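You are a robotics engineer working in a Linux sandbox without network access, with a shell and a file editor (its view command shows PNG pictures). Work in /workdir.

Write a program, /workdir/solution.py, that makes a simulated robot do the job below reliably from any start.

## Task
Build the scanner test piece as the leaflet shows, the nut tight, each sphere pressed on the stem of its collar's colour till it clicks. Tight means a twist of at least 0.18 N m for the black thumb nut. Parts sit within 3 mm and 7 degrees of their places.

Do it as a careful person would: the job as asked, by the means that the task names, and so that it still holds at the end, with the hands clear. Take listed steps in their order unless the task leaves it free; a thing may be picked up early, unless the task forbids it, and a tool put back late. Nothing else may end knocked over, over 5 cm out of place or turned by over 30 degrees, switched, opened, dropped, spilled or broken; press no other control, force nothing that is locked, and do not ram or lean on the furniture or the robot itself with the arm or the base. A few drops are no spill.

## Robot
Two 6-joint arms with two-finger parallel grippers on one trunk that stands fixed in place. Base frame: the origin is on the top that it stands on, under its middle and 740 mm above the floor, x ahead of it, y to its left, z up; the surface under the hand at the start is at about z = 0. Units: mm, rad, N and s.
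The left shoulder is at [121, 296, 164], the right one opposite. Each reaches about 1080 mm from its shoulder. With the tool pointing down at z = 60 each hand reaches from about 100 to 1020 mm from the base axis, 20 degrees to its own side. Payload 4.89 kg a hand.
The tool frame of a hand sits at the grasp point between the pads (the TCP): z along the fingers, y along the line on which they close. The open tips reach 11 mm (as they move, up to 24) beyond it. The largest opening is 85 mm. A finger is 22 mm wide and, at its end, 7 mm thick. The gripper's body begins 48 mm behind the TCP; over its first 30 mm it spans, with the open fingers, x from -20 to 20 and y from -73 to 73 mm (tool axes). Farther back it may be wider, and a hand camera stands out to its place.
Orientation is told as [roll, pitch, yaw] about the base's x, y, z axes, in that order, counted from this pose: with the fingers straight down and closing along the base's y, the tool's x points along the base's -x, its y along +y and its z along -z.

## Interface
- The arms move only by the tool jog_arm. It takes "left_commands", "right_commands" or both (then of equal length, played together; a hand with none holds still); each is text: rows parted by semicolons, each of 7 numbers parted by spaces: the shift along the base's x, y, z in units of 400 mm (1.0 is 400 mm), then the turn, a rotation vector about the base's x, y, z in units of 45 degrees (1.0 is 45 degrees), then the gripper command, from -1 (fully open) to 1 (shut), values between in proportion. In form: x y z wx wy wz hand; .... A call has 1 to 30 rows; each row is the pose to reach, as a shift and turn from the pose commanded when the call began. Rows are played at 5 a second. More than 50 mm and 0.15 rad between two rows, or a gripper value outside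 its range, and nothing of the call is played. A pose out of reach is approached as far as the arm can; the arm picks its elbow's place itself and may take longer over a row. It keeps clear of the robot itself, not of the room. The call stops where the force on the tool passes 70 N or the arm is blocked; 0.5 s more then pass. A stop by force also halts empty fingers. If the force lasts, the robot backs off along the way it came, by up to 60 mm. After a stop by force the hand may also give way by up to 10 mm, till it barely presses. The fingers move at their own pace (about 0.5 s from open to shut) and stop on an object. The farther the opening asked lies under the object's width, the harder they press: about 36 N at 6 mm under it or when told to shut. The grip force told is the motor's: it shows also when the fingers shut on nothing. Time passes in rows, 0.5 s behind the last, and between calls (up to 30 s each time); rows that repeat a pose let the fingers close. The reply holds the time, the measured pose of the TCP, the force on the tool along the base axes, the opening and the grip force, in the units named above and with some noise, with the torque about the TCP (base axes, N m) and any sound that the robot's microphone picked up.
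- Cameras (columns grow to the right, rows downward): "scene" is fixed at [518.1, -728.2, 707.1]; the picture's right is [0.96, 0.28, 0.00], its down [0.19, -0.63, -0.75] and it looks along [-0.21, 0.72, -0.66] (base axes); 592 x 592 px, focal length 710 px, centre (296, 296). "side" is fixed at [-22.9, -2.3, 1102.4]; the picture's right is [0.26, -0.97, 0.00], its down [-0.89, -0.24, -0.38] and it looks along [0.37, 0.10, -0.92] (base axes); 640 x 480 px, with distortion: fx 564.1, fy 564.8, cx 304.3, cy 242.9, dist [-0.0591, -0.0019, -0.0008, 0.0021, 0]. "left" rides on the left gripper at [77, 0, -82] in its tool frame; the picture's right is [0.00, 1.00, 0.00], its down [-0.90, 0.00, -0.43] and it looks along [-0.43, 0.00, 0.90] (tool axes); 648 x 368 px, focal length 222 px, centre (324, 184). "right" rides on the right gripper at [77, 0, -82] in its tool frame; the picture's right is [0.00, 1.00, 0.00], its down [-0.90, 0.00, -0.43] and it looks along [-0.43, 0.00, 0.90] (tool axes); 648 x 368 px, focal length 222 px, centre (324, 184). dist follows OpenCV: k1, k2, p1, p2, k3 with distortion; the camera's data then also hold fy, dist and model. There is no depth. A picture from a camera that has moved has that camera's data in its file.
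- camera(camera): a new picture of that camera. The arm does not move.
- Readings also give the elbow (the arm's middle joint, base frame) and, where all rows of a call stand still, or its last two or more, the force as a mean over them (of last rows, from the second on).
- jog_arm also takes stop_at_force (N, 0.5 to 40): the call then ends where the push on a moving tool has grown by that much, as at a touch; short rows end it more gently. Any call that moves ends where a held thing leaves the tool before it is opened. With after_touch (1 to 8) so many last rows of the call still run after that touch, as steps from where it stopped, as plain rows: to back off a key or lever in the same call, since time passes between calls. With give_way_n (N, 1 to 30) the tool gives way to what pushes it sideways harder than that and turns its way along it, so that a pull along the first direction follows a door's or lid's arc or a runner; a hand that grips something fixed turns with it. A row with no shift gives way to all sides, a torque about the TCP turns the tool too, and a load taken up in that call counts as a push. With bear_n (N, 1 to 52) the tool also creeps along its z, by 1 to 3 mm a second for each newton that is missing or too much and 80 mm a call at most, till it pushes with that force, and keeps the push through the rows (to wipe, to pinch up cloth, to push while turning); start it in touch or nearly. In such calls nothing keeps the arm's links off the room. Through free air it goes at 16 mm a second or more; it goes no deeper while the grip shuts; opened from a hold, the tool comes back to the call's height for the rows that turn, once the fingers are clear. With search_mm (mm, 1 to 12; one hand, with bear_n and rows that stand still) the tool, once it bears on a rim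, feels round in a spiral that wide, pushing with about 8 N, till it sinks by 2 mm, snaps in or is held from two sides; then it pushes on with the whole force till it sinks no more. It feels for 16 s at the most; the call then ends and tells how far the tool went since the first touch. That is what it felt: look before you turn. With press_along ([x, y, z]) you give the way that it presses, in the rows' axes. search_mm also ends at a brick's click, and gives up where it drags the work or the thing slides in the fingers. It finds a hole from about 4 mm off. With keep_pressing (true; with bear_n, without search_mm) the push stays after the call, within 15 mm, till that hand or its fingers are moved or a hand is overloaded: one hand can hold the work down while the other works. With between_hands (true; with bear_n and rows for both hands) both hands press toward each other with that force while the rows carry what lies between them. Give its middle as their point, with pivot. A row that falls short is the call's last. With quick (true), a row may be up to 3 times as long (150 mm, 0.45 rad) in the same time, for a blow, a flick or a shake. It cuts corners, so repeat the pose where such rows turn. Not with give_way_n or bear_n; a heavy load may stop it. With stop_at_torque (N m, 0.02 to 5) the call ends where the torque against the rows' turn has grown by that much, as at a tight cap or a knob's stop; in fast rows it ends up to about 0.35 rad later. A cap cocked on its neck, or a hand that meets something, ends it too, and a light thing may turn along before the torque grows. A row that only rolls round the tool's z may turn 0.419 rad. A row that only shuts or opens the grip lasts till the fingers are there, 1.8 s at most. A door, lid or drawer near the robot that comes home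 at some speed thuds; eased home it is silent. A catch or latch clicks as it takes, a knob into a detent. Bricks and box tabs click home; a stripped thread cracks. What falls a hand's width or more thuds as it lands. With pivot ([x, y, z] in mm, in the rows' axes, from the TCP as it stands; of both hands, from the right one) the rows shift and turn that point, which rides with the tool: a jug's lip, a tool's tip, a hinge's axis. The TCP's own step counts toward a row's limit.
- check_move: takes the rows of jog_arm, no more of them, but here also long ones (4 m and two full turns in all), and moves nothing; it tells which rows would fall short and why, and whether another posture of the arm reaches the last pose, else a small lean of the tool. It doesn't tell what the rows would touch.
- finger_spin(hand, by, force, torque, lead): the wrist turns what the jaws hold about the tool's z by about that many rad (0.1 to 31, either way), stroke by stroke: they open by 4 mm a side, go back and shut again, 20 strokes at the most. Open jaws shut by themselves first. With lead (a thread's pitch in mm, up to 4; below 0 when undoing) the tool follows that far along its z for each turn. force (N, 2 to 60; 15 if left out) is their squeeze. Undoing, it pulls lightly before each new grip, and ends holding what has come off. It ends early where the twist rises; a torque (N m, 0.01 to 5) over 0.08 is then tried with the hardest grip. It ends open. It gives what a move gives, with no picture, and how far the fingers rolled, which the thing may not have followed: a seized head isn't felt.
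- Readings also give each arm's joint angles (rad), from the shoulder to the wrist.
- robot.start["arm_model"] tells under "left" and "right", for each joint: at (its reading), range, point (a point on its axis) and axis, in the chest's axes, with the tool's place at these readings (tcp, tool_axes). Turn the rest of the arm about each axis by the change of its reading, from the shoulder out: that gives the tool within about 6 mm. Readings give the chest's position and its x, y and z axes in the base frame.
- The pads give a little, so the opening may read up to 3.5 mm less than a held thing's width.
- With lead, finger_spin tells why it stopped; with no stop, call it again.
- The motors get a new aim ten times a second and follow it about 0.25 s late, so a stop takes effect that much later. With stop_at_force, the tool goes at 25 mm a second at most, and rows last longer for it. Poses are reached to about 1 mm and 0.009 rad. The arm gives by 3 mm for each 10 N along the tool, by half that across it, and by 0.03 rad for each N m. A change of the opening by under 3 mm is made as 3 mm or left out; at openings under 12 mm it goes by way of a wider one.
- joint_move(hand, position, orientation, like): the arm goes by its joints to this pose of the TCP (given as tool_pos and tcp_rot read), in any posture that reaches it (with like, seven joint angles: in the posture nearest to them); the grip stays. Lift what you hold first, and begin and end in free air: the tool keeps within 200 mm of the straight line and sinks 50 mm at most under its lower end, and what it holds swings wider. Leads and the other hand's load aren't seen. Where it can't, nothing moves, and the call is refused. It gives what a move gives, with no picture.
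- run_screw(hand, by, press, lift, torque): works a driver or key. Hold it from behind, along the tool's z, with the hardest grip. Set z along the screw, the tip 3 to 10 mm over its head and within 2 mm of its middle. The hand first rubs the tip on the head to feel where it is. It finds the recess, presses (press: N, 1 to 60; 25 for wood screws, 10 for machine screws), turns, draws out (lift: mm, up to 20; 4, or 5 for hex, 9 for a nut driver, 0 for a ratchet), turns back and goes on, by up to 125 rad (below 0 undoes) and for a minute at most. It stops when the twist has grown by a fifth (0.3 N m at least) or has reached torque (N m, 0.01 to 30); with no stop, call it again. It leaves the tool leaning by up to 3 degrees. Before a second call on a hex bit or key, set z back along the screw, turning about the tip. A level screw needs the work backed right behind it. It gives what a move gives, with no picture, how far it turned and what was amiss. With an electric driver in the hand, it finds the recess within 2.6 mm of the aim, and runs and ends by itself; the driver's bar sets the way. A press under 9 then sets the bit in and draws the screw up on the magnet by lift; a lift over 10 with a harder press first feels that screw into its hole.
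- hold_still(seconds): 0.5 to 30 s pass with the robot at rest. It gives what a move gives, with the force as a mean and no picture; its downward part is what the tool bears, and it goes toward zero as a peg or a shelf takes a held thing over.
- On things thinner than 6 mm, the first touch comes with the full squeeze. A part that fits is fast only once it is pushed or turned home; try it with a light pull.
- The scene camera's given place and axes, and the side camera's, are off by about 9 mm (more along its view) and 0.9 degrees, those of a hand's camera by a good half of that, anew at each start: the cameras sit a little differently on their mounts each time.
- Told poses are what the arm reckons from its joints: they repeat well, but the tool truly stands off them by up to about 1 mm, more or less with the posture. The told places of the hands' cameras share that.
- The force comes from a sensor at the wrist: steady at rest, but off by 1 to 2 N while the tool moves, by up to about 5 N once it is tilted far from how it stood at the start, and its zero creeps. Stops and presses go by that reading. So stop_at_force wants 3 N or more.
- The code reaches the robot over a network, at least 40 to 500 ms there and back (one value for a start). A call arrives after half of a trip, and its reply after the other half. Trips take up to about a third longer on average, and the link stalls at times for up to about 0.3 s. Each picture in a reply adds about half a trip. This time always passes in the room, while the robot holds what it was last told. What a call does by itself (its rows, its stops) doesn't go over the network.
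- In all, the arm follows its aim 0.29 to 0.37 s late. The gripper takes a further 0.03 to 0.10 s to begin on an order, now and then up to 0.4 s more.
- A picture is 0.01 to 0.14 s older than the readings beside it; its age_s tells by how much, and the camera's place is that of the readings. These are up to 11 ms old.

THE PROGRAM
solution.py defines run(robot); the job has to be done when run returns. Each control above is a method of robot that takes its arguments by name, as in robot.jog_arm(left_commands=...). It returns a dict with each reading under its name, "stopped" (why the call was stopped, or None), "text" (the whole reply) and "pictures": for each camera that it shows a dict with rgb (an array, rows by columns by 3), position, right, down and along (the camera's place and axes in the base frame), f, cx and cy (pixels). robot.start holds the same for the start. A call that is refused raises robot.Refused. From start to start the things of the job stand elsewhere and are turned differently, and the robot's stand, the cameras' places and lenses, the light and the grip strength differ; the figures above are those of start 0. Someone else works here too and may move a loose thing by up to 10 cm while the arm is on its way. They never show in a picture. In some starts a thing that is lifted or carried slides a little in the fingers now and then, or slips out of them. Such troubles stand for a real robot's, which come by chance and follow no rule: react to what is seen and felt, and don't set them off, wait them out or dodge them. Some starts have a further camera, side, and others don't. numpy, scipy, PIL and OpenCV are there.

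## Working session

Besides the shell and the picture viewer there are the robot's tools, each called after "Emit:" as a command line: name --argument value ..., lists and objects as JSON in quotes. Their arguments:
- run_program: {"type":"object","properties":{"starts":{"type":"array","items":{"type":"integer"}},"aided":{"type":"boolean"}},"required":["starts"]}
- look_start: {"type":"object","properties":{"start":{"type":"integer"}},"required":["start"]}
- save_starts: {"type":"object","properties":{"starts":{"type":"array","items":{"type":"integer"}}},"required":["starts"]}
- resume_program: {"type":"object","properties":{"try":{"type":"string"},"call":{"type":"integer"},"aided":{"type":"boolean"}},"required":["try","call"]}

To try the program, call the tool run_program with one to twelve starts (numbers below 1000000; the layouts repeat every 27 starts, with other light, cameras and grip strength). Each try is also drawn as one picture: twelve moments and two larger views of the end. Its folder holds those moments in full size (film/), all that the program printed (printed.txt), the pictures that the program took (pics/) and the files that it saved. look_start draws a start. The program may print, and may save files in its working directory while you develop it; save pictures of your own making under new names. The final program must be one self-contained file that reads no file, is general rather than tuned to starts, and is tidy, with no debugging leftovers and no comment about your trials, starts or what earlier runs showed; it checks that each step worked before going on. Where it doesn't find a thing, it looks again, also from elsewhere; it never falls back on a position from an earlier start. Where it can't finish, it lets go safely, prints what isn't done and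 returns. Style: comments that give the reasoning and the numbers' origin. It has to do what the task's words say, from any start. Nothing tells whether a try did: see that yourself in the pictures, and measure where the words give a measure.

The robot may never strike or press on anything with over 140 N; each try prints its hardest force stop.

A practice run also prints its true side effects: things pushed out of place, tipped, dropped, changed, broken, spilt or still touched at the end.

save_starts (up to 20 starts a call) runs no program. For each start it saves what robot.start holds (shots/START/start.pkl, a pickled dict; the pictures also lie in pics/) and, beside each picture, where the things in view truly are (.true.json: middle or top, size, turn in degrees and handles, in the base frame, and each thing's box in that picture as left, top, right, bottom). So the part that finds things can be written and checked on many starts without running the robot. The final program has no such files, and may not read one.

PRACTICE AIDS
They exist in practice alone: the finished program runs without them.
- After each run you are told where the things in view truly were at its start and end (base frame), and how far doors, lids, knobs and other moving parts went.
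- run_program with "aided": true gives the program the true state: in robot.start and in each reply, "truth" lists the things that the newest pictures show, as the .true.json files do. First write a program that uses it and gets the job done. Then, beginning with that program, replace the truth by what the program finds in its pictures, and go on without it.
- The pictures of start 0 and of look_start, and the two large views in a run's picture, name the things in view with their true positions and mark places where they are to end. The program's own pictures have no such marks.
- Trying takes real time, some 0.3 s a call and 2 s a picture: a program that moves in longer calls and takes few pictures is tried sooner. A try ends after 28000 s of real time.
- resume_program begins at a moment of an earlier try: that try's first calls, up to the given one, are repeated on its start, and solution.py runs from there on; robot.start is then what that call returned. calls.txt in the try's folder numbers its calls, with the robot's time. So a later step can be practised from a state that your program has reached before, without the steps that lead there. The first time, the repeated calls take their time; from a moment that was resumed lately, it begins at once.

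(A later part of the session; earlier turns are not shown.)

```bash
cd /workdir && cat src/10_shapes.py src/15_kit.py
```

```text
"""Builds the scanner test piece: step plates, thumb nut, cone, stems, spheres.

The hand cameras are calibrated on the white dots of the base, and every part
is found by fitting its known shape to the edges in several pictures. A planner
with a model of both arms and the room then picks a grip that suits the part's
place as well as its seat; a part that lies too awkwardly for that is first
carried or pushed into the open. Each part is measured again in the fingers just
before it is set in, and looked at when the hand has let go and at the end.

Units are mm, rad and N. A pose is a 4 x 4 matrix in the robot's base frame.
"""
import collections
import contextlib
import functools
import itertools
import re

import cv2
import numpy as np
from scipy.optimize import least_squares
from scipy.spatial.transform import Rotation


class Trouble(Exception):
    """A step did not work; whoever catches this may look and try again."""


class Lost(Trouble):
    """A part was looked for all over the table, in vain."""


class Awkward(Trouble):
    """A part is held so that it has to be put down and taken anew."""


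# ------------------------------------------------------------------- poses

X, Y, Z = np.eye(3)
DOWN = np.diag([-1.0, 1.0, -1.0])   # tool axes at roll, pitch and yaw 0


def turn(vector):
    return Rotation.from_rotvec(np.array(vector, float)).as_matrix()


def turn_vector(matrix):
    return Rotation.from_matrix(matrix).as_rotvec()


def frame(rotation=np.eye(3), place=(0, 0, 0)):
    """One pose, or a stack of them where either argument is a stack."""
    rotation, place = np.asarray(rotation, float), np.asarray(place, float)
    pose = np.zeros(np.broadcast_shapes(rotation.shape[:-2], place.shape[:-1]) + (4, 4))
    pose[..., :3, :3], pose[..., :3, 3], pose[..., 3, 3] = rotation, place, 1
    return pose


def shift(vector):
    return frame(place=vector)


def level(x, y, z=0.0, yaw=0.0):
    return frame(turn(yaw * Z), (x, y, z))


def inverse(pose):
    return np.linalg.inv(pose)


def apply(pose, points):
    return np.asarray(points, float) @ pose[:3, :3].T + pose[:3, 3]


def carried(poses, points):
    """The points at each pose of a stack."""
    return points @ poses[:, :3, :3].transpose(0, 2, 1) + poses[:, None, :3, 3]


def length(vectors):
    return np.sqrt(np.einsum('...i,...i', vectors, vectors))


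def unit(vectors):
    return vectors / np.maximum(length(vectors), 1e-9)[..., None]


def angle(a, b):
    return np.arccos(np.clip(np.sum(unit(a) * unit(b), -1), -1, 1))


def swing(a, b):
    """The shortest turn that takes direction a to direction b."""
    axis = np.cross(a, b)
    if length(axis) < 1e-6:
        axis = np.cross(a, X if abs(a[0]) < 0.9 else Y)
    return turn(unit(axis) * angle(a, b))


def around(count):
    """So many level unit vectors, evenly spread."""
    a = np.arange(count) * 2 * np.pi / count
    return np.c_[np.cos(a), np.sin(a), 0 * a]


def yaw_of(pose):
    return np.arctan2(pose[1, 0], pose[0, 0])


def tilt_of(pose):
    return angle(pose[..., :3, 2], Z)


def along(a, b, step):
    """Points from a to b, at most one step apart."""
    a, b = np.array(a, float), np.array(b, float)
    return np.linspace(a, b, int(np.ceil(length(np.atleast_1d(b - a)) / step)) + 1)


# ------------------------------------------------------------------ shapes
# A thing is a union of convex pieces. A piece tells the signed distance of
# points from it, and the edges that it shows to an eye: points, the edge's
# direction there, and whether the point lies on the piece's outline.

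class Round:
    """A cylinder or cut cone that stands along z."""

    def __init__(self, radius, low, high, colour=None, top_radius=None, at=(0, 0)):
        self.r0, self.r1 = radius, radius if top_radius is None else top_radius
        self.low, self.high, self.colour = low, high, colour
        self.foot = np.array([*at, 0.0])
        self.middle = self.foot + Z * (low + high) / 2
        self.reach = np.hypot(max(self.r0, self.r1), (high - low) / 2)
        self.slope = (self.r0 - self.r1) / (high - low)

    def distance(self, p):
        out = np.hypot(p[:, 0] - self.foot[0], p[:, 1] - self.foot[1])
        side = (out - self.r0 + self.slope * (np.clip(p[:, 2], self.low, self.high) - self.low))
        side /= np.hypot(1, self.slope)
        end = np.maximum(self.low - p[:, 2], p[:, 2] - self.high)
        return (np.hypot(np.maximum(side, 0), np.maximum(end, 0))
                + np.minimum(np.maximum(side, end), 0))

    def skin(self):
        ring = around(12)
        return np.vstack([self.foot + r * ring + z * Z for r, z in
                          along((self.r0, self.low), (self.r1, self.high), 9)])

    def edges(self, eye):
        eye = eye - self.foot
        points, ways, outline = [], [], []
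        for r, z, sign in ((self.r0, self.low, -1), (self.r1, self.high, 1)):
            ring = around(int(np.clip(2.5 * r, 10, 36)))
            rim = r * ring + z * Z
            side_seen = np.sum((eye - rim) * (ring + self.slope * Z), 1) > 0
            end_seen = sign * (eye[2] - z) > 0
            seen = side_seen | end_seen
            points.append(rim[seen])
            ways.append(np.cross(Z, ring[seen]))
            outline.append((side_seen != end_seen)[seen])
        cosine = (self.r0 - self.slope * (eye[2] - self.low)) / max(length(eye[:2]), 1e-6)
        if abs(cosine) < 1:
            for a in np.arctan2(eye[1], eye[0]) + np.arccos(cosine) * np.array([-1, 1]):
                out = np.array([np.cos(a), np.sin(a), 0])
                line = along(self.r0 * out + self.low * Z, self.r1 * out + self.high * Z, 2.2)
                points.append(line[1:-1])
                ways.append(np.tile(unit(line[-1] - line[0]), (len(line) - 2, 1)))
                outline.append(np.ones(len(line) - 2, bool))
        return np.vstack(points) + self.foot, np.vstack(ways), np.concatenate(outline)


class Ball:
    def __init__(self, radius, height, colour=None):
        self.reach, self.middle, self.colour = radius, height * Z, colour

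    def distance(self, p):
        return length(p - self.middle) - self.reach

    def skin(self):
        corners = np.array([c for c in itertools.product((-1, 0, 1), repeat=3) if any(c)])
        return self.middle + self.reach * unit(corners)

    def edges(self, eye):
        way, sine = unit(eye - self.middle), min(self.reach / length(eye - self.middle), 0.99)
        ring = around(40) @ swing(Z, way).T
        rim = self.middle + self.reach * (sine * way + np.sqrt(1 - sine ** 2) * ring)
        return rim, np.cross(way, ring), np.ones(len(rim), bool)


class Block:
    def __init__(self, half_x, half_y, low, high, colour=None, at=(0, 0)):
        self.half = np.array([half_x, half_y, (high - low) / 2])
        self.middle = np.array([*at, (low + high) / 2])
        self.reach, self.colour = length(self.half), colour

    def distance(self, p):
        out = np.abs(p - self.middle) - self.half
        return length(np.maximum(out, 0)) + np.minimum(out.max(1), 0)

    def skin(self):
        corners = np.array([c for c in itertools.product((-1, 0, 1), repeat=3) if any(c)])
        return self.middle + corners * self.half

    def edges(self, eye):
        eye = eye - self.middle
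        points, ways, outline = [np.zeros((0, 3))], [np.zeros((0, 3))], [np.zeros(0, bool)]
        for (i, j, k), a, b in itertools.product(((0, 1, 2), (1, 2, 0), (2, 0, 1)), (-1, 1), (-1, 1)):
            first, second = a * eye[j] > self.half[j], b * eye[k] > self.half[k]
            if first or second:
                count = int(np.clip(self.half[i] / 1.6, 2, 14))
                line = np.empty((count, 3))
                line[:, i] = self.half[i] * ((2 * np.arange(count) + 1) / count - 1)
                line[:, j], line[:, k] = a * self.half[j], b * self.half[k]
                points.append(line)
                ways.append(np.tile(np.eye(3)[i], (count, 1)))
                outline.append(np.full(count, first != second))
        return np.vstack(points) + self.middle, np.vstack(ways), np.concatenate(outline)


class Hole:
    """The rim of a round or square hole in a face that looks up (+1) or down (-1)."""
    colour, reach = None, -np.inf

    def __init__(self, radius, height, facing=1, square=False):
        self.middle, self.facing, out = height * Z, facing, around(16)
        self.rim, self.ways = radius * out + self.middle, np.cross(Z, out)
        if square:
            out = np.repeat(around(4), 4, 0)
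            self.ways = np.cross(Z, out)
            self.rim = radius * (out + np.tile((-0.66, -0.22, 0.22, 0.66), 4)[:, None] * self.ways) + self.middle

    def skin(self):
        return np.zeros((0, 3))

    def edges(self, eye):
        count = 16 if self.facing * unit(eye - self.middle)[2] > 0.3 else 0
        return self.rim[:count], self.ways[:count], np.ones(count, bool)


class Thing:
    """Pieces at a pose; the pose is None while the thing's place is not known."""
    colour = None

    def __init__(self, name, pieces, pose=None):
        self.name, self.pieces, self.pose = name, pieces, pose
        self.skin = np.vstack([piece.skin() for piece in pieces])
        self.middle = (self.skin.min(0) + self.skin.max(0)) / 2
        self.reach = length(self.skin - self.middle).max() + 1

    @property
    def place(self):
        return apply(self.pose, self.middle)

    def local_distance(self, points, horizon=40.0):
        """Signed distance of points in the thing's own frame, up to the horizon."""
        result = np.full(len(points), horizon)
        for piece in self.pieces:
            near = np.flatnonzero(length(points - piece.middle) < piece.reach + horizon)
            if len(near):
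                result[near] = np.minimum(result[near], piece.distance(points[near]))
        return result

    def distance(self, points, horizon=40.0):
        result = np.full(len(points), horizon)
        near = np.flatnonzero(length(points - self.place) < self.reach + horizon)
        if len(near):
            result[near] = self.local_distance(apply(inverse(self.pose), points[near]), horizon)
        return result


# ----------------------------------------------------------------- the kit
# Sizes were measured in calibrated close-ups and by touch. Each part's frame
# has its origin in the middle of its underside, and z up as it is to be built.

OTHER, TABLE, LIGHT, DARK, RED, ORANGE, YELLOW, GREEN, BLUE, HIDDEN = range(10)

BASE_TOP, BOARD_TOP = 23.0, 8.0
DOTS = np.c_[[(-112, 4), (-70, -48), (-66, 62), (-20, 57), (10, 20), (22, 65), (66, 55), (70, -50),
              (108, -6)], np.full(9, BASE_TOP + 0.3)]
POST, PIN = (-35.0, 0.0), (48.0, 0.0)
POST_TOP, STUD_TOP, PIN_TOP, SOCKET_TOP = 53.0, 69.0, 34.0, 40.5
# For each colour: its socket on the base, the stem's length, the sphere's radius.
COLOURS = {'red': (RED, (105, -55), 54, 12.5), 'yellow': (YELLOW, (-105, -55), 72, 15.0),
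           'green': (GREEN, (105, 55), 90, 17.5), 'blue': (BLUE, (-105, 55), 108, 20.0)}
STEM_FOOT, STEM_PIN = 18.2, 7.3
NUT_BOSS, NUT_TOP = 4.5, 17.0
THREAD_PITCH, THREAD_LENGTH = 1.25, 7.5   # M8; the nut drops on the stud to this far over its seat
LEAFLET_LEAN = frame(turn(np.radians(30) * Y))


def make_base():
    pieces = [Block(130, 80, 0, BASE_TOP), Block(6, 6, BASE_TOP, POST_TOP, at=POST),
              Round(4, POST_TOP, STUD_TOP, at=POST), Round(6, BASE_TOP, PIN_TOP, at=PIN)]
    return Thing('base', pieces + [Round(10.5, BASE_TOP, SOCKET_TOP, at=at) for _, at, _, _ in COLOURS.values()])


def make_fittings(base_pose):
    """What is coloured on the base: the brass pin and the rings round the sockets."""
    rings = [Round(15, BASE_TOP, BASE_TOP + 6, at=at) for _, at, _, _ in COLOURS.values()]
    return Thing('fittings', make_base().pieces[1:] + rings, base_pose)


def make_board(with_holders):
    pieces = [Block(130, 115, 0, BOARD_TOP)]
    if with_holders:
        pieces += [Round(10, BOARD_TOP, 24, at=(85, y)) for y in (-81, -27, 27, 81)]
        pieces += [Round(14, BOARD_TOP, 11, at=(x, y)) for x in (-80, 5) for y in (-45, 45)]
    return Thing('board', pieces)


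def make_leaflet(half_width=210):
    """The leaflet and its prop, as a slab that leans back from the middle of its front edge."""
    return Thing('leaflet', [Block(85, half_width, 0, 306, at=(85, 0))])


class Part(Thing):
    """A loose part of the test piece.

    seat: its pose on the base; entry: how far above that it meets what takes it;
    width and grip_height: the highest place at which the pads can hold it.
    """

    def __init__(self, name, kind, pieces, colour, seat, entry, width, grip_height):
        super().__init__(name, pieces)
        self.kind, self.colour, self.seat, self.entry = kind, colour, level(*seat), entry
        self.width, self.grip_point = width, grip_height * Z
        self.play = shift((THREAD_LENGTH if kind == 'nut' else 0) * Z)   # from its seat to where it is let go
        self.marked = next((piece for piece in pieces if piece.colour == colour), pieces[0])
        self.seated = self.fast = False   # it was seen on its seat; it was felt tight, or heard to click
        self.last_seen = None
        self.shunned = []                 # tool poses that did not work with it

    @property
    def done(self):
        return self.seated and (self.fast or self.kind not in ('nut', 'sphere'))


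def make_parts():
    """The parts in the leaflet's order; within a step the low ones first, to keep the hand clear."""
    parts = []
    for k, (size, width) in enumerate((('large', 56), ('medium', 44), ('small', 32))):
        z = BASE_TOP + 10 * k
        pieces = [Block(width / 2, width / 2, 0, 10), Hole(6.3, 10, square=True)]
        parts.append(Part(f'{size} step plate', 'plate', pieces, None, (*POST, z), STUD_TOP - z, width, 10))
    pieces = [Round(13.8, NUT_BOSS, NUT_TOP, DARK), Round(7.5, 0, NUT_BOSS, DARK), Hole(4.2, NUT_TOP), Hole(4.2, 0, -1)]
    parts.append(Part('thumb nut', 'nut', pieces, DARK, (*POST, POST_TOP), STUD_TOP - POST_TOP, 28, NUT_TOP))
    parts.append(Part('cone', 'cone', [Round(20.2, 0, 14, ORANGE), Round(20.2, 14, 45, ORANGE, top_radius=4.5)],
                      ORANGE, (*PIN, BASE_TOP), PIN_TOP - BASE_TOP, 40, 13))
    for name, (colour, at, tall, _) in COLOURS.items():
        pieces = [Round(7.2, STEM_FOOT, tall - STEM_PIN, colour), Round(4.7, 0, STEM_FOOT),
                  Round(2.6, tall - STEM_PIN, tall - 0.5)]
        parts.append(Part(f'{name} stem', 'stem', pieces, colour, (*at, BASE_TOP),
                          SOCKET_TOP - BASE_TOP, 15, tall - 21))
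    for name, (colour, at, tall, radius) in COLOURS.items():
        pieces = [Ball(radius, 7.7 + radius), Round(9, 0, 9.5, colour)]
        parts.append(Part(f'{name} sphere', 'sphere', pieces, colour, (*at, BASE_TOP + tall - STEM_PIN),
                          STEM_PIN, 2 * radius, 7.7 + radius))
    return parts
```

```bash
cd /workdir && cat src/30_arm.py
```

```text
# ---------------------------------------------------------------- the arms
# Both arms are mirror images of one 6-joint arm; lengths are those of
# robot.start["arm_model"]. Joint vectors are stacked, one row for each posture.

UPPER_ARM, FOREARM, WRIST, HAND = 425.0, 392.0, 100.0, 242.0
SHOULDER_OUT, ELBOW_OUT, WRIST_OUT = 138.0, 7.0, 134.0   # sideways from the arm's base axis
ARM_FOOT = np.array([60.0, -420.0, 164.0])
MIRROR = {'right': np.array([1.0, 1.0, 1.0]), 'left': np.array([1.0, -1.0, 1.0])}
# The joints' ranges, narrowed to stay off the stretched elbow and the flat wrist.
JOINT_LOW = np.array([-2.9, -1.6, 0.3, -1.1, 0.35, -3.0])
JOINT_HIGH = np.array([2.9, 1.9, 2.83, 4.7, 2.79, 3.0])
JOINT_WEIGHT = np.array([1.0, 1.0, 0.8, 0.6, 0.6, 0.3])   # how much each one sweeps
# The robot refuses poses that bring an arm this near itself or either foot, the other arm, or the trunk.
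OWN_MARGIN, OTHER_MARGIN, TRUNK_MARGIN = 38.0, 18.0, 10.0
# The trunk as rods (ends, radius): its foot, both sides of its bracket, and the leaning mast.
TRUNK = [((0, 0, 0), (0, 0, 40), 56), ((-110, -15, 98), (64, -15, 98), 17), ((-110, 15, 98), (64, 15, 98), 17),
         ((0, 0, 100), (-215, 0, 850), 22)]
PAD_WIDTH, PAD_THICKNESS, PAD_LENGTH = 22.0, 7.0, 38.0


def tip_reach(gap):
    """How far the fingertips stand beyond the TCP; felt on the table top."""
    return np.interp(gap, [0, 15, 32, 44, 56, 70, 85], [24, 24.4, 23.4, 22.1, 19.8, 16.4, 11.2])


def pad_corners(gap):
    tip = tip_reach(gap)
    return [np.array(list(itertools.product((-PAD_WIDTH / 2, PAD_WIDTH / 2),
                                            (side * gap / 2, side * (gap / 2 + PAD_THICKNESS)),
                                            (tip, tip - PAD_LENGTH)))) for side in (-1, 1)]


@functools.lru_cache(maxsize=64)
def hand_balls(gap):
    """The hand as balls (x, y, z, radius) in the tool frame; all but the pads have some play."""
    h, tip = gap / 2, tip_reach(gap)
    bars = [  # ends as (y, z), radius, half the width along x
        ((h + 3.5, tip - 3.5), (h + 3.5, tip - 35), 3.5, 11),
        ((h + 9, tip - 11), (h + 10, tip - 33), 5.5, 10),
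        ((h + 10, tip - 44), (h + 26, tip - 52), 9.5, 17),
        ((h + 28, tip - 60), (57 + 0.1 * h, -67 - 0.55 * h), 10.5, 16),
        ((h + 9, tip - 50), (14, -72), 9.5, 21)]
    balls = []
    for a, b, radius, half in bars:
        for (y, z), side in itertools.product(along(a, b, 1.5 * radius), (-1, 1)):
            balls += [(x, side * y, z, radius) for x in along(radius - half, half - radius, 1.5 * radius)]
    for side in (-1, 1):
        balls += [(x, side * y, tip, 0) for x in (-11, -4, 4, 11) for y in (h, h + PAD_THICKNESS)]
        balls += [(x, side * (h + 3.5), z, 0) for x in (-11.5, 11.5) for z in tip - np.array([0, 7])]
        balls += [(0, side * 8, -70, 25), (0, side * 24, -88, 26), (-40, side * 9, -93, 18),
                  (-40, side * 9, -110, 18)]
    balls += [(0, 0, z, 44) for z in (-118, -145, -172, -200)]
    balls += [(80, 0, -95, 24), (52, 0, -110, 14)]   # the camera and its stalk
    return np.array(balls, float)


def links(hand, joints):
    """The tool's poses, and the arm's links as rods (one end, other end, radius)."""
    q = np.atleast_2d(joints)
    cos, sin = np.cos(q[:, 0]), np.sin(q[:, 0])
    out, side = np.c_[cos, sin, 0 * cos], np.c_[-sin, cos, 0 * cos]

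    def leaning(by):
        return np.sin(by)[:, None] * out + np.cos(by)[:, None] * Z

    upper, fore = leaning(q[:, 1]), leaning(q[:, 1] + q[:, 2])
    wrist = leaning(q[:, 1] + q[:, 2] - q[:, 3] + np.pi / 2)
    foot = ARM_FOOT + 0 * out
    shoulder = foot + SHOULDER_OUT * side
    elbow = foot + ELBOW_OUT * side + UPPER_ARM * upper
    first = elbow + FOREARM * fore
    second = first + (WRIST_OUT - ELBOW_OUT) * side
    centre = second + WRIST * wrist
    z = np.cos(q[:, 4:5]) * side + np.sin(q[:, 4:5]) * np.cross(side, wrist)
    x = -np.cos(q[:, 5:6]) * wrist - np.sin(q[:, 5:6]) * np.cross(z, wrist)
    m = MIRROR[hand]
    tool = frame(np.stack([x * m, np.cross(z * m, x * m), z * m], 2), (centre + HAND * z) * m)
    rods = [(foot - 150 * Z, foot + 20 * Z, 62), (shoulder - 100 * side, shoulder + 20 * side, 60),
            (shoulder, shoulder + 400 * upper, 50), (elbow + 20 * side, elbow + 140 * side, 55),
            (elbow, first, 38), (first - 20 * side, first + 120 * side, 40),
            (second - 10 * wrist, centre + 10 * wrist, 40), (centre - 20 * z, centre + 20 * z, 40)]
    return tool, [(a * m, b * m, r) for a, b, r in rods]


def joints_for(hand, poses):
    """Postures for tool poses, elbow up; rows of NaN where there is none."""
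    poses, m = np.reshape(poses, (-1, 4, 4)), MIRROR[hand]
    x, z = poses[:, :3, 0] * m, poses[:, :3, 2] * m
    centre = poses[:, :3, 3] * m - HAND * z - ARM_FOOT
    with np.errstate(invalid='ignore', divide='ignore'):
        radius = length(centre[:, :2])
        q1 = np.arctan2(centre[:, 1], centre[:, 0]) - np.arcsin(WRIST_OUT / radius)
        out, side = np.c_[np.cos(q1), np.sin(q1), 0 * q1], np.c_[-np.sin(q1), np.cos(q1), 0 * q1]
        q5 = np.arccos(np.sum(z * side, 1))
        wrist = np.cross(z, side) / np.sin(q5)[:, None]
        ahead, up = np.sum((centre - WRIST * wrist) * out, 1), (centre - WRIST * wrist)[:, 2]
        q3 = np.arccos((ahead ** 2 + up ** 2 - UPPER_ARM ** 2 - FOREARM ** 2) / (2 * UPPER_ARM * FOREARM))
        q2 = np.arctan2(ahead, up) - np.arctan2(FOREARM * np.sin(q3), UPPER_ARM + FOREARM * np.cos(q3))
        q4 = q2 + q3 + np.pi / 2 - np.arctan2(np.sum(wrist * out, 1), wrist[:, 2])
        q4 = (q4 - JOINT_LOW[3]) % (2 * np.pi) + JOINT_LOW[3]
        q6 = np.arctan2(-np.sum(x * np.cross(z, wrist), 1), -np.sum(x * wrist, 1))
        q = np.c_[q1, q2, q3, q4, q5, q6]
        # Close to the base axis the first joint would have to whirl.
        q[~(np.all((q > JOINT_LOW) & (q < JOINT_HIGH), 1) & (radius > WRIST_OUT + 25))] = np.nan
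    return q


def rod_distance(points, a, b, radius):
    """Points (postures, points, 3) from a rod that is fixed or has one place for each posture."""
    a, way = np.reshape(a, (-1, 1, 3)), np.reshape(np.subtract(b, a), (-1, 1, 3))
    offset = points - a
    share = np.clip(np.sum(offset * way, 2) / np.sum(way * way, 2), 0, 1)
    return length(offset - share[..., None] * way) - radius


def rod_balls(rods):
    """Rods as rows of balls: centres (postures, balls, 3) and radii."""
    centres, radii = [], []
    for a, b, radius in rods:
        a, b = np.atleast_2d(a), np.atleast_2d(b)
        count = int(length(b[0] - a[0]) / (0.7 * radius)) + 2
        centres.append(np.linspace(a, b, count, axis=1))
        radii += [radius] * count
    return np.concatenate(centres, 1), np.array(radii, float)


class Arm:
    """One arm: its readings, the pose last commanded, and the calls that move it."""

    def __init__(self, robot, hand):
        self.robot, self.hand = robot, hand
        self.load = None                                # (part, its pose in the tool frame) while it holds one
        self.taken_at = None                            # the tool's pose when it took that part
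        self.mount, self.cast = np.eye(4), np.ones(3)   # its camera: error of the told pose, and tint
        self.zero, self.snaps = np.zeros(3), 0          # the force read in free air; snaps heard
        self.read(robot.start)
        self.aim, self.opening = self.tool.copy(), 85.0

    def read(self, reply):
        def value(name):
            return np.array(reply[f'{self.hand}_{name}'], float)

        self.tool = frame(Rotation.from_euler('xyz', value('tcp_rot')).as_matrix() @ DOWN, value('tool_pos'))
        self.joints = value('joint angles')[[0, 1, 3, 4, 5, 6]]
        self.force, self.gap = value('contact_force') - self.zero, float(value('finger_gap'))
        self.snaps += bool(re.search('heard:.*(snap|click)', reply.get('text', '')))

    def call(self, control, **arguments):
        try:
            reply = control(**arguments)
        except self.robot.Refused as refusal:
            raise Trouble(f'the robot refused: {refusal}') from refusal
        self.read(reply)
        return reply

    def tare(self):
        self.zero, self.force = self.zero + self.force, np.zeros(3)

    def grips(self, part):
        """Whether the opening is that of the part; the pads give by up to 3.5 mm."""
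        return -4.5 < self.gap - part.width < 2.5

    def rods(self):
        """The whole arm as it stands, for the other one to avoid."""
        hand = [((0, 0, -200), (0, 0, -90), 44), ((-45, 0, -100), (80, 0, -95), 26),
                ((0, -52, -70), (0, 52, -70), 32), ((0, -48, -10), (0, 48, -10), 32)]
        tool, rods = links(self.hand, self.joints)
        return rods + [(apply(tool[0], a), apply(tool[0], b), r) for a, b, r in hand]

    def play(self, poses, opening=None, in_air=False, **options):
        """One jog through the poses. Returns the reply."""
        if opening is not None:
            self.opening = float(np.clip(opening, 0, 85))
        rows = [np.r_[(pose[:3, 3] - self.aim[:3, 3]) / 400,
                      turn_vector(pose[:3, :3] @ self.aim[:3, :3].T) / (np.pi / 4),
                      1 - self.opening / 42.5] for pose in poses]
        text = ';'.join(' '.join(f'{value:.5f}' for value in row) for row in rows)
        reply = self.call(self.robot.jog_arm, **{f'{self.hand}_commands': text}, **options)
        # Rows count from the commanded pose, which is not told. It is the last
        # row's, unless the call ended early or the robot steered by itself.
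        if in_air:
            self.tare()
        free = self.yielded(-self.force)
        if reply['stopped'] or 'bear_n' in options or length(free[:3, 3] - poses[-1][:3, 3]) > 3:
            self.aim = free
        else:
            self.aim = blend(poses[-1], free, 0.25)   # the tool scatters about the aim
        return reply

    def yielded(self, force, pose=None):
        """Where a force would push the tool: it gives 0.3 mm/N along itself, half that across."""
        pose = self.tool if pose is None else pose
        return shift(pose[:3, :3] @ (force @ pose[:3, :3] * (0.15, 0.15, 0.3))) @ pose

    def line(self, pose, step=30.0, rest=0, **options):
        """Straight to the pose, in rows of so many mm, and then still for some rows."""
        count = max(length(pose[:3, 3] - self.aim[:3, 3]) / step,
                    length(turn_vector(pose[:3, :3] @ self.aim[:3, :3].T)) / 0.12)
        count = int(np.clip(np.ceil(count), 1, 30 - rest))
        poses = [blend(self.aim, pose, (k + 1) / count) for k in range(count)]
        return self.play(poses + [pose] * rest, **options)

    def fingers(self, opening):
        return self.play([self.aim] * 4, opening)

    def follow(self, path, opening=None):
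        """Along a path of postures, in rows under the limits of 50 mm and 0.15 rad."""
        rows = [self.aim]
        for a, b in zip(path, path[1:]):
            poses = links(self.hand, along(a, b, 0.008))[0]
            for pose, ahead in zip(poses, poses[1:]):
                if (length(ahead[:3, 3] - rows[-1][:3, 3]) > 44
                        or length(turn_vector(ahead[:3, :3] @ rows[-1][:3, :3].T)) > 0.14):
                    rows.append(pose)
            rows += [poses[-1]] * 2   # the arm lags, and would cut the corner
        rows = rows[1:]
        while rows:
            # 21 rows turn by less than half a turn, which a rotation vector can still tell.
            batch, rows = rows[:21], rows[21:]
            reply = self.play(batch, opening, in_air=True)
            if reply['stopped'] or length(self.tool[:3, 3] - batch[-1][:3, 3]) > 4:
                raise Trouble(f'the {self.hand} arm was held up: {reply["stopped"] or "it fell short"}')


def blend(a, b, share):
    rotation = turn(share * turn_vector(b[:3, :3] @ a[:3, :3].T)) @ a[:3, :3]
    return frame(rotation, a[:3, 3] + share * (b[:3, 3] - a[:3, 3]))


# ---------------------------------------------------------------- the room

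CEILING = 700.0        # under the wall shelf, which begins at about 760
LINK_PLAY = 12.0       # the links keep this much more from things than the fingertips
PATH_CLEARANCE = 20.0
HORIZON = 25.0         # greater distances are all the same to the planner


class Room:
    """What is known to stand about, and ways for an arm between it."""

    def __init__(self, arms):
        self.arms, self.things = arms, []
        self.unseen = None                        # a block that stands for parts whose place is not known
        self.walls = np.array([np.inf, np.inf])   # x of the one ahead, y of the one to the left
        self.random = np.random.default_rng(0)

    def other(self, arm):
        return self.arms['left' if arm.hand == 'right' else 'right']

    def distance(self, points, skip=(), horizon=HORIZON):
        result = np.minimum(points[:, 2], horizon)
        result = np.minimum(result, np.minimum(CEILING - points[:, 2], (self.walls - points[:, :2]).min(1)))
        for thing in (*self.things, self.unseen):
            if thing and thing.pose is not None and thing not in skip:
                result = np.minimum(result, thing.distance(points, horizon))
        return result

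    def hand_clearance(self, poses, gap, skip=()):
        balls = hand_balls(gap)
        return self.ball_clearance(carried(poses, balls[:, :3]), balls[:, 3], skip)

    def ball_clearance(self, centres, radii, skip):
        distance = self.distance(centres.reshape(-1, 3), skip, HORIZON + radii.max())
        return (distance.reshape(centres.shape[:2]) - radii).min(1, initial=HORIZON)

    def body_slack(self, arm, joints, gap):
        """How much nearer the arm could come to the robot itself before it is refused."""
        tool, rods = links(arm.hand, joints)
        balls = hand_balls(gap)
        balls = np.vstack([balls[balls[:, 3] > 5], balls[balls[:, 3] == 0]])
        hand = carried(tool, balls[:, :3])
        hand_radii = balls[:, 3] * 0.9   # without the play
        wrist, wrist_radii = rod_balls(rods[5:])
        upper, upper_radii = rod_balls(rods[2:5])
        slack, (other_foot, *other) = np.full(len(tool), np.inf), self.other(arm).rods()
        for centres, radii, own in ((hand, hand_radii, rods[:3]), (wrist, wrist_radii, rods[:3]),
                                    (upper, upper_radii, [])):
            for others, margin in ((own + [other_foot], OWN_MARGIN), (other, OTHER_MARGIN), (TRUNK, TRUNK_MARGIN)):
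                for rod in others:
                    slack = np.minimum(slack, (rod_distance(centres, *rod) - radii).min(1) - margin)
        return np.minimum(slack, (rod_distance(hand, *rods[4]) - hand_radii).min(1) - 15)

    def clearance(self, arm, joints, gap, skip=(), load=None, slack=0.0):
        """For each posture, the least distance to the room; -inf where the robot is in its own way."""
        joints = np.atleast_2d(joints)
        result = np.full(len(joints), -np.inf)
        good = np.flatnonzero(~np.isnan(joints[:, 0]))
        if len(good):
            good = good[self.body_slack(arm, joints[good], gap) > slack]
        if len(good):
            tool, rods = links(arm.hand, joints[good])
            centres, radii = rod_balls(rods[2:])
            if load:
                skip = (*skip, load[0])
            result[good] = np.minimum(self.hand_clearance(tool, gap, skip),
                                      self.ball_clearance(centres, radii + LINK_PLAY, skip))
            if load:
                skin = carried(tool @ load[1], load[0].skin)
                result[good] = np.minimum(result[good], self.ball_clearance(skin, 0 * skin[0, :, 0], skip))
        return result

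    def path(self, arm, goal, gap):
        """Postures from where the arm is to the goal, straight between them in joint space."""
        start = joints_for(arm.hand, arm.aim)[0]
        ends = np.array([arm.joints if np.isnan(start[0]) else start, goal])
        end_poses = links(arm.hand, ends)[0]
        slack = min(self.body_slack(arm, ends, gap).min(), 0) - 1.5

        def room_at(joints, skip):
            return self.clearance(arm, joints, gap, skip, arm.load, slack)

        # A hand that is already down among the unseen things can only heed the known ones.
        skip = () if room_at(ends, ()).min() > 0 else (self.unseen,)
        end_room = np.minimum(room_at(ends, skip), PATH_CLEARANCE)

        def free(a, b):
            q = along(a * JOINT_WEIGHT, b * JOINT_WEIGHT, 0.02) / JOINT_WEIGHT
            tool = links(arm.hand, q)[0]
            # The ends may lie close to things; the clearance has to grow away from them.
            away = length(tool[:, None, :3, 3] - end_poses[:, :3, 3])
            need = np.minimum((end_room - 0.5 + 0.12 * away).min(1), PATH_CLEARANCE)
            if np.isnan(joints_for(arm.hand, tool[1:])).any():
                return False
            return all(np.all(room_at(q[rows], skip) >= need[rows]) for rows in (slice(None, None, 4), slice(None)))

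        if free(*ends):
            return list(ends)
        for rise in (40, 90, 150, 220):
            over = joints_for(arm.hand, shift(rise * Z) @ end_poses)
            way = [ends[0], *over[~np.isnan(over[:, 0])], ends[1]]
            if all(free(a, b) for a, b in zip(way, way[1:])):
                return shortened(way, free)
        return shortened(self.explore(ends, free), free)

    def explore(self, ends, free):
        """Grows a tree of postures from each end till the two meet."""
        trees = [[[end]] for end in ends]   # each node is the way from its root
        low = np.maximum(ends.min(0) - 0.8, JOINT_LOW)
        high = np.minimum(ends.max(0) + 0.8, JOINT_HIGH)

        def nearest(tree, q):
            return min(tree, key=lambda way: length((way[-1] - q) * JOINT_WEIGHT))

        for attempt in range(700):
            grown, waiting = trees[attempt % 2], trees[1 - attempt % 2]
            q = self.random.uniform(low, high)
            way = nearest(grown, q)
            q = way[-1] + (q - way[-1]) * min(1, 0.45 / length((q - way[-1]) * JOINT_WEIGHT))
            if free(way[-1], q):
                grown.append(way + [q])
                rest = nearest(waiting, q)
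                if free(q, rest[-1]):
                    return (grown[-1] + rest[::-1])[::-1 if attempt % 2 else 1]
        raise Trouble('no clear way for the arm')

    def go(self, arm, pose, opening=None):
        """Takes the tool to a pose in free air. The fingers travel at the narrower of their two openings."""
        goal = joints_for(arm.hand, pose)[0]
        if self.clearance(arm, goal, min(arm.gap, opening or 85), (self.unseen,), arm.load, -5)[0] < -5:
            raise Trouble('a pose is out of reach, or too near something')
        if opening is not None and opening < arm.opening:
            arm.follow(self.path(arm, goal, opening), opening)
        else:
            arm.follow(self.path(arm, goal, arm.gap))
            if opening is not None and opening > arm.opening:
                arm.fingers(opening)


def shortened(way, free):
    result, at = [way[0]], 0
    while at < len(way) - 1:
        at = next(k for k in range(len(way) - 1, at, -1) if k == at + 1 or free(way[at], way[k]))
        result.append(way[at])
    return result
```

```bash
cd /workdir && sed -n 100,118p runs/040_start164/trace.txt | cut -c1-220; grep -n "" runs/040_start164/calls.txt | sed -n 108,118p | cut -c1-600
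```

```text
182 612s recognise thumb nut [0.   0.   0.13 0.23 0.14 0.15 0.13] [260.1 -82.3  34.3] tilt 23.0
187 639s way up 1.19
187 639s inspect thumb nut 0.24 [239.5 -96.8  34.7] tilt 168.1 [-20.57 -14.52   0.42]
188 645s hold thumb nut left True 5.73 pitch 30 across -3.0 depth 6.5 open 42 lean 53
190 649s pregrasp thumb nut 0.2 [-1.01  1.07  0.13] 0.42
190 649s TROUBLE the thumb nut is no longer where it was
194 655s way up 0.9
194 655s inspect thumb nut 0.28 [339.4  58.8  39.3] tilt 82.3 [-12.33  16.88   2.56]
194 655s recognise thumb nut [0.26 0.18 0.21 0.15 0.1  0.11 0.13 0.19] [342.2  55.1  38.9] tilt 82.2
198 670s way up 0.91
198 670s inspect thumb nut 0.29 [342.4  54.4  40. ] tilt 83.9 [ 0.22 -0.68  1.06]
198 670s recognise thumb nut [0.   0.18 0.15 0.13 0.18 0.21 0.12] False
200 685s recognise thumb nut [0.29 0.13 0.12 0.1  0.17 0.3  0.06] [422.6  45.   37.9] tilt 85.6
204 700s way up 0.37
204 700s inspect thumb nut 0.19 [424.2  46.   40.5] tilt 85.5 [1.61 0.96 2.68]
204 700s recognise thumb nut [0.01 0.2  0.09 0.25 0.16 0.09 0.11] [429.6  36.4  37.5] tilt 87.0
208 717s way up 1.11
208 717s inspect thumb nut 0.18 [426.6  31.8  36.7] tilt 92.6 [-2.99 -4.62 -0.77]
208 717s recognise thumb nut [0.05 0.13 0.09 0.07 0.09 0.11] False
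108:108 242.3 s jog_arm
109:109 242.7 s camera
110:110 245.7 s jog_arm
111:111 246.0 s camera
112:112 248.1 s jog_arm
113:113 250.8 s jog_arm
114:114 252.7 s jog_arm
115:115 253.0 s camera
116:116 257.6 s jog_arm
117:117 257.9 s camera
118:118 263.9 s jog_arm
```

```bash
cd /workdir && awk '$1>=100 && $1<=115' runs/040_start164/trace.txt | cut -c1-220; sed -n 1,200p src/50_plan.py
```

```text
103 230s set small step plate 1 0.6 [0.05 0.17 0.65] 1.68
107 237s way up 0.8
107 237s inspect thumb nut 0.46 [ 227.  -197.7   12.1] tilt 41.0 [ 0.39 -0.42  0.81]
107 237s hold thumb nut right True 4.01 pitch -30 across 0.0 depth 8.0 open 42 lean 15
109 242s pregrasp thumb nut 0.38 [0.05 0.1  0.15] 0.54
111 246s shows thumb nut 0.42 [-0.2   0.23 -0.28]
112 248s shut 27.6 [ 0.3   0.34 -0.25] [0.  0.1 0.7]
113 251s STOPPED stopped in row 8 (right hand): the held thing left the tool; the commanded pose is now the measured one
113 251s TROUBLE the thumb nut cannot be set in as it is held
114 253s heard: thud


# ------------------------------------------------------------------- grips

APPROACH = 45.0      # the fingers come and go along their own line from this far
LIFT = 35.0          # clears a stem's holder, and what else is low
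HOVER = 16.0         # a held part is measured this far over what takes it, as it may have slid
LEAST_ROOM = 0.8     # for the fingertips; a light touch of the table does no harm
OPEN_MIDDLE = np.array([360.0, 0.0, 0.0])   # about here both hands can lean every way


def overturned(pose):
    """Whether a part lies on its head. With a hand that leans 45 degrees either way, righting it takes two holds."""
    return tilt_of(pose) > np.radians(150)


def holds(part, to_seat):
    """Ways to hold a part, to seat it or only to move it: its poses in the tool frame, and what each one risks.

    The fingers always close across the part's axis, so that they square it up.
    They may be pitched about that line, and touch it with any spot of the pads.
    """
    least, most = 135 * overturned(part.pose), 90 if to_seat and not overturned(part.pose) else 180
    pitches = np.radians([pitch for pitch in range(-most, most + 1, 15) if abs(pitch) >= least])
    # The nut is taken by its nearer face; a stem that is only moved may be taken aslant just over its foot.
    grips = [(pitch, NUT_BOSS * Z if part.kind == 'nut' and abs(pitch) > 2 else part.grip_point) for pitch in pitches]
    if part.kind == 'stem' and not to_seat:
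        grips += [(pitch, (STEM_FOOT + 6) * Z) for pitch in pitches if abs(pitch) > 1]
    poses, risks = [], []
    for (pitch, point), across, depth in itertools.product(grips, (0, -3, 3, -5, 5, -7, 7), (3.5, 5, 6.5, 8, 10, 14)):
        held = frame(turn(pitch * Y) @ DOWN, (across, 0, tip_reach(part.width) - depth)) @ shift(-point)
        margin = min(depth, PAD_WIDTH / 2 - abs(across))   # from the pad's nearest edge
        risk = 14 / margin + 0.03 * abs(across) + abs(pitch) * (0.3 if part.kind == 'sphere' else 3)
        if part.kind == 'sphere':
            # Seen from too nearly above, the ball hides its collar.
            risk += 6 * max(1.1 - angle(apply(inverse(held), CAMERA[:3, 3]) - part.grip_point, Z), 0)
        poses.append(held)
        risks.append(risk)
    return np.array(poses), np.array(risks)


def spun(part, pose):
    """The turns of the part about its own axis that look the same as this pose."""
    count = 4 if part.kind == 'plate' else 24
    return pose @ frame(turn(np.arange(count)[:, None] * 2 * np.pi / count * Z))


def shunning(part, tools):
    """A cost for tool poses much like those that did not work with the part."""
    corners = np.vstack(pad_corners(part.width))
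    return sum(3 * (length(carried(tools, corners) - apply(tool, corners)).max(1) < 12) for tool in part.shunned)


class Stances:
    """Where a hand may stand to hold a part: for each hold, at each of the part's poses."""

    def __init__(self, room, arm, part, poses, held, rise):
        self.room, self.arm, self.part, self.rise = room, arm, part, rise
        self.tools = poses @ inverse(np.reshape(held, (-1, 1, 4, 4)))
        # A first cost, from what is quick to tell: reach, lean and the room for the pads.
        tools, corners = self.tools.reshape(-1, 4, 4), np.vstack(pad_corners(part.width))
        pads = room.ball_clearance(carried(tools, corners), np.zeros(len(corners)), (part,))
        self.joints = joints_for(arm.hand, tools)
        cost = (0.2 * length((self.joints - arm.joints) * JOINT_WEIGHT)
                + 1.2 * angle(tools[:, :3, 2], -Z) ** 2 + 0.5 * np.maximum(4 - pads, 0) + shunning(part, tools))
        self.cost = np.where(np.isnan(cost) | (pads < LEAST_ROOM), np.inf, cost).reshape(-1, len(poses))

    def best(self, hold=0, least=LEAST_ROOM):
        """The cost, the tool's pose and the opening with which the whole arm has most room."""
        good = np.isfinite(self.cost[hold])
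        tools, cost, width = self.tools[hold, good], self.cost[hold, good], self.part.width
        result = np.inf, None, None

        def room_at(poses, gap):
            return self.room.clearance(self.arm, joints_for(self.arm.hand, poses), gap, (self.part,))

        for rise in (0, self.rise, self.rise / 2):
            good = room_at(shift(rise * Z) @ tools, width) > least
            tools, cost = tools[good], cost[good]
        if not len(tools):
            return result
        # The robot's limits for nearing itself are known to a few mm only.
        cost = cost + 0.3 * np.maximum(6 - self.room.body_slack(self.arm, joints_for(self.arm.hand, tools), width), 0)
        # The camera should see the part, both from there and from where the hand comes in.
        sight = np.vstack([along(15 * Z, CAMERA[:3, 3] - back * Z, 6)[4:] for back in (0, APPROACH)])
        unhindered = self.room.ball_clearance(carried(tools, sight), np.zeros(len(sight)), (self.part,))
        cost = cost + 0.2 * np.maximum(8 - unhindered, 0)
        for opening, extra in ((width + 14, 0), (width + 7, 1.5)):
            if result[0] > cost.min() + extra:
                way = np.min([room_at(tools @ shift(-back * Z), opening) for back in (0, APPROACH / 2, APPROACH)], 0)
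                # Raised off the support, what is left is the room to the neighbours.
                aside = self.room.hand_clearance(shift(6 * Z) @ tools, opening, (self.part,))
                total = np.where(way > least, cost + extra + 0.7 * np.maximum(6.5 - aside, 0), np.inf)
                if total.min() < result[0]:
                    result = total.min(), tools[np.argmin(total)], opening
        return result


def choose_hold(room, arm, part, goal):
    """The best way to take a part that also lets the hand set it at the goal, if there is one.

    Returns the cost, the part's pose in the tool frame, the tool's pose and the opening.
    """
    held, risks = holds(part, goal is not None)
    ends = [Stances(room, arm, part, spun(part, pose), held, rise) for pose, rise in
            ((part.pose, LIFT), (goal, part.entry + HOVER)) if pose is not None]
    bounds = risks + sum(end.cost.min(1) for end in ends)
    best = np.inf, None, None, None
    for hold in np.argsort(bounds):
        if bounds[hold] >= best[0] - 0.2:
            break
        cost, tool, opening = ends[0].best(hold)
        if np.isfinite(cost):
            cost += risks[hold] + sum(end.best(hold)[0] for end in ends[1:])
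            if cost < best[0]:
                best = cost, held[hold], tool, opening
    note('hold', part.name, arm.hand, goal is not None, best[0], best[1] is not None and describe(part, *best[1:]))  #dev
    return best


def free_spots(room, part):
    """Level spots on the table or a board with room for the part, the handiest first."""
    spots = np.vstack([flat_grid(np.arange(220, 480, 20), np.arange(-520, 521, 20), floor).reshape(-1, 3)
                       for floor in (0.0, BOARD_TOP)])
    disc = np.vstack([share * (part.reach + 8) * around(12) for share in (0, 0.5, 1)])

    def distances(offsets):
        return room.distance((spots[:, None] + offsets).reshape(-1, 3), (part,), 60.0).reshape(len(spots), -1)

    flat = (distances(disc - Z).max(1) < 0) & (distances(disc + 2 * Z).min(1) > 1.5)
    headroom = distances(disc + 25 * Z).min(1) + distances(2 * disc + 60 * Z).min(1)
    cost = length((spots - OPEN_MIDDLE) / (60, 200, 100)) - headroom / 10
    return spots[flat][np.argsort(cost[flat])]


def resting_places(room, arm):
    """Tool poses and openings for putting the held part down in the open: as it lay, or on its side if overturned."""
    (part, held), rotation = arm.load, arm.taken_at[:3, :3]
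    if overturned(arm.taken_at @ held):
        rotation = min(turn(np.radians([-45 * Y, 45 * Y])) @ DOWN, key=lambda lean: tilt_of(lean @ held[:3, :3]))
    lowest = min((points @ rotation[2]).min() for points in
                 (apply(held, part.skin), np.vstack(pad_corners(part.width)) + 2 * Z))
    turns = turn(np.arange(12)[:, None] * np.pi / 6 * Z) @ rotation
    for spot in free_spots(room, part)[:40]:
        poses = frame(turns, spot - lowest * Z - turns @ apply(held, part.middle) * (1, 1, 0)) @ held
        stances = [Stances(room, arm, part, pose[None], held, LIFT).best() for pose in poses]
        for _, tool, opening in sorted(stances, key=lambda stance: stance[0]):
            if tool is not None:
                yield tool, opening


def choose_push(room, arm, part):
    """How the shut fingertips can push a part into the open: the tool's pose behind it, and its move."""
    skin = apply(part.pose, part.skin)
    moves = around(24)[:, None] * np.arange(5, 71, 5)[:, None]
    ring = np.vstack([(part.reach + out) * around(16) + up * Z for out, up in ((6, 0), (20, 5), (35, 25))])

    def distances(points):
        return room.distance((moves[..., None, :] + points).reshape(-1, 3), (part,)).reshape(*moves.shape[:2], -1)

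    # The part slides along what it only grazes.
    graze = np.maximum.accumulate(np.maximum(-distances(skin[skin[:, 2] > skin[:, 2].min() + 2]).min(2), 0), 1)
    merit = (np.mean(distances(part.place + ring) > 1, 2) - length(moves) / 700 - graze / 30
             - length((part.place + moves - OPEN_MIDDLE) / (600, 2000, np.inf)))
    merit[(graze > 3.5) | (length(moves) < 20)] = -np.inf
    rotations = pointing(np.zeros(3), 0)[:, :3, :3]
    tips = np.vstack(pad_corners(0))
    best = np.inf, None, None
    for row, scores in zip(moves, merit):
        move, way = row[np.argmax(scores)], unit(row[0])
        if not np.isfinite(scores.max()):
            continue
        # The fingers reach 14 mm from their middle at the most.
        line = part.place - np.arange(90)[:, None] * way
        start = line[np.argmax(part.distance(line) > 17)]
        for height in (3, 6, 10):
            places = start * (1, 1, 0) - rotations[:, :, 2] * (1, 1, 0) * tip_reach(0)
            places[:, 2] = skin[:, 2].min() + height - (rotations[:, 2] @ tips.T).min(1)
            tools = frame(rotations, places)
            cost = (8 * (merit.max() - scores.max()) + 0.15 * height + 1.2 * angle(tools[:, :3, 2], -Z) ** 2
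                    + 0.2 * length((joints_for(arm.hand, tools) - arm.joints) * JOINT_WEIGHT) + shunning(part, tools))
            tools, cost = tools[cost < best[0]], cost[cost < best[0]]
            ends = shift(move + 8 * way) @ tools   # 8 mm is about the gap that the fingers close first
            good = np.ones(len(tools), bool)
            for poses, skip in ([(tools @ shift(-back * Z), ()) for back in (0, APPROACH / 2, APPROACH)]
                                + [(tools + share * (ends - tools), (part,)) for share in (0.25, 0.5, 0.75, 1)]
                                + [(ends @ shift(-APPROACH * Z), (part,))]):
                good[good] = room.clearance(arm, joints_for(arm.hand, poses[good]), 0, skip) > 2
            if good.any() and height < np.ptp(skin[:, 2]) - 4:
                best = cost[good].min(), tools[good][np.argmin(cost[good])], move + 8 * way
    note('push', part.name, arm.hand, best[0], best[2], best[1] is not None and best[1][:3, 2:].T)  #dev
    return best[1:]


def aligned(part, pose, seat):
    """The seat, turned about the part's axis so that the part at this pose has to turn least."""
    local = inverse(seat) @ pose
    yaw = yaw_of(swing(local[:3, 2], Z) @ local[:3, :3])
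    return seat @ level(0, 0, 0, np.round(yaw / (np.pi / 2)) * np.pi / 2 if part.kind == 'plate' else yaw)
```

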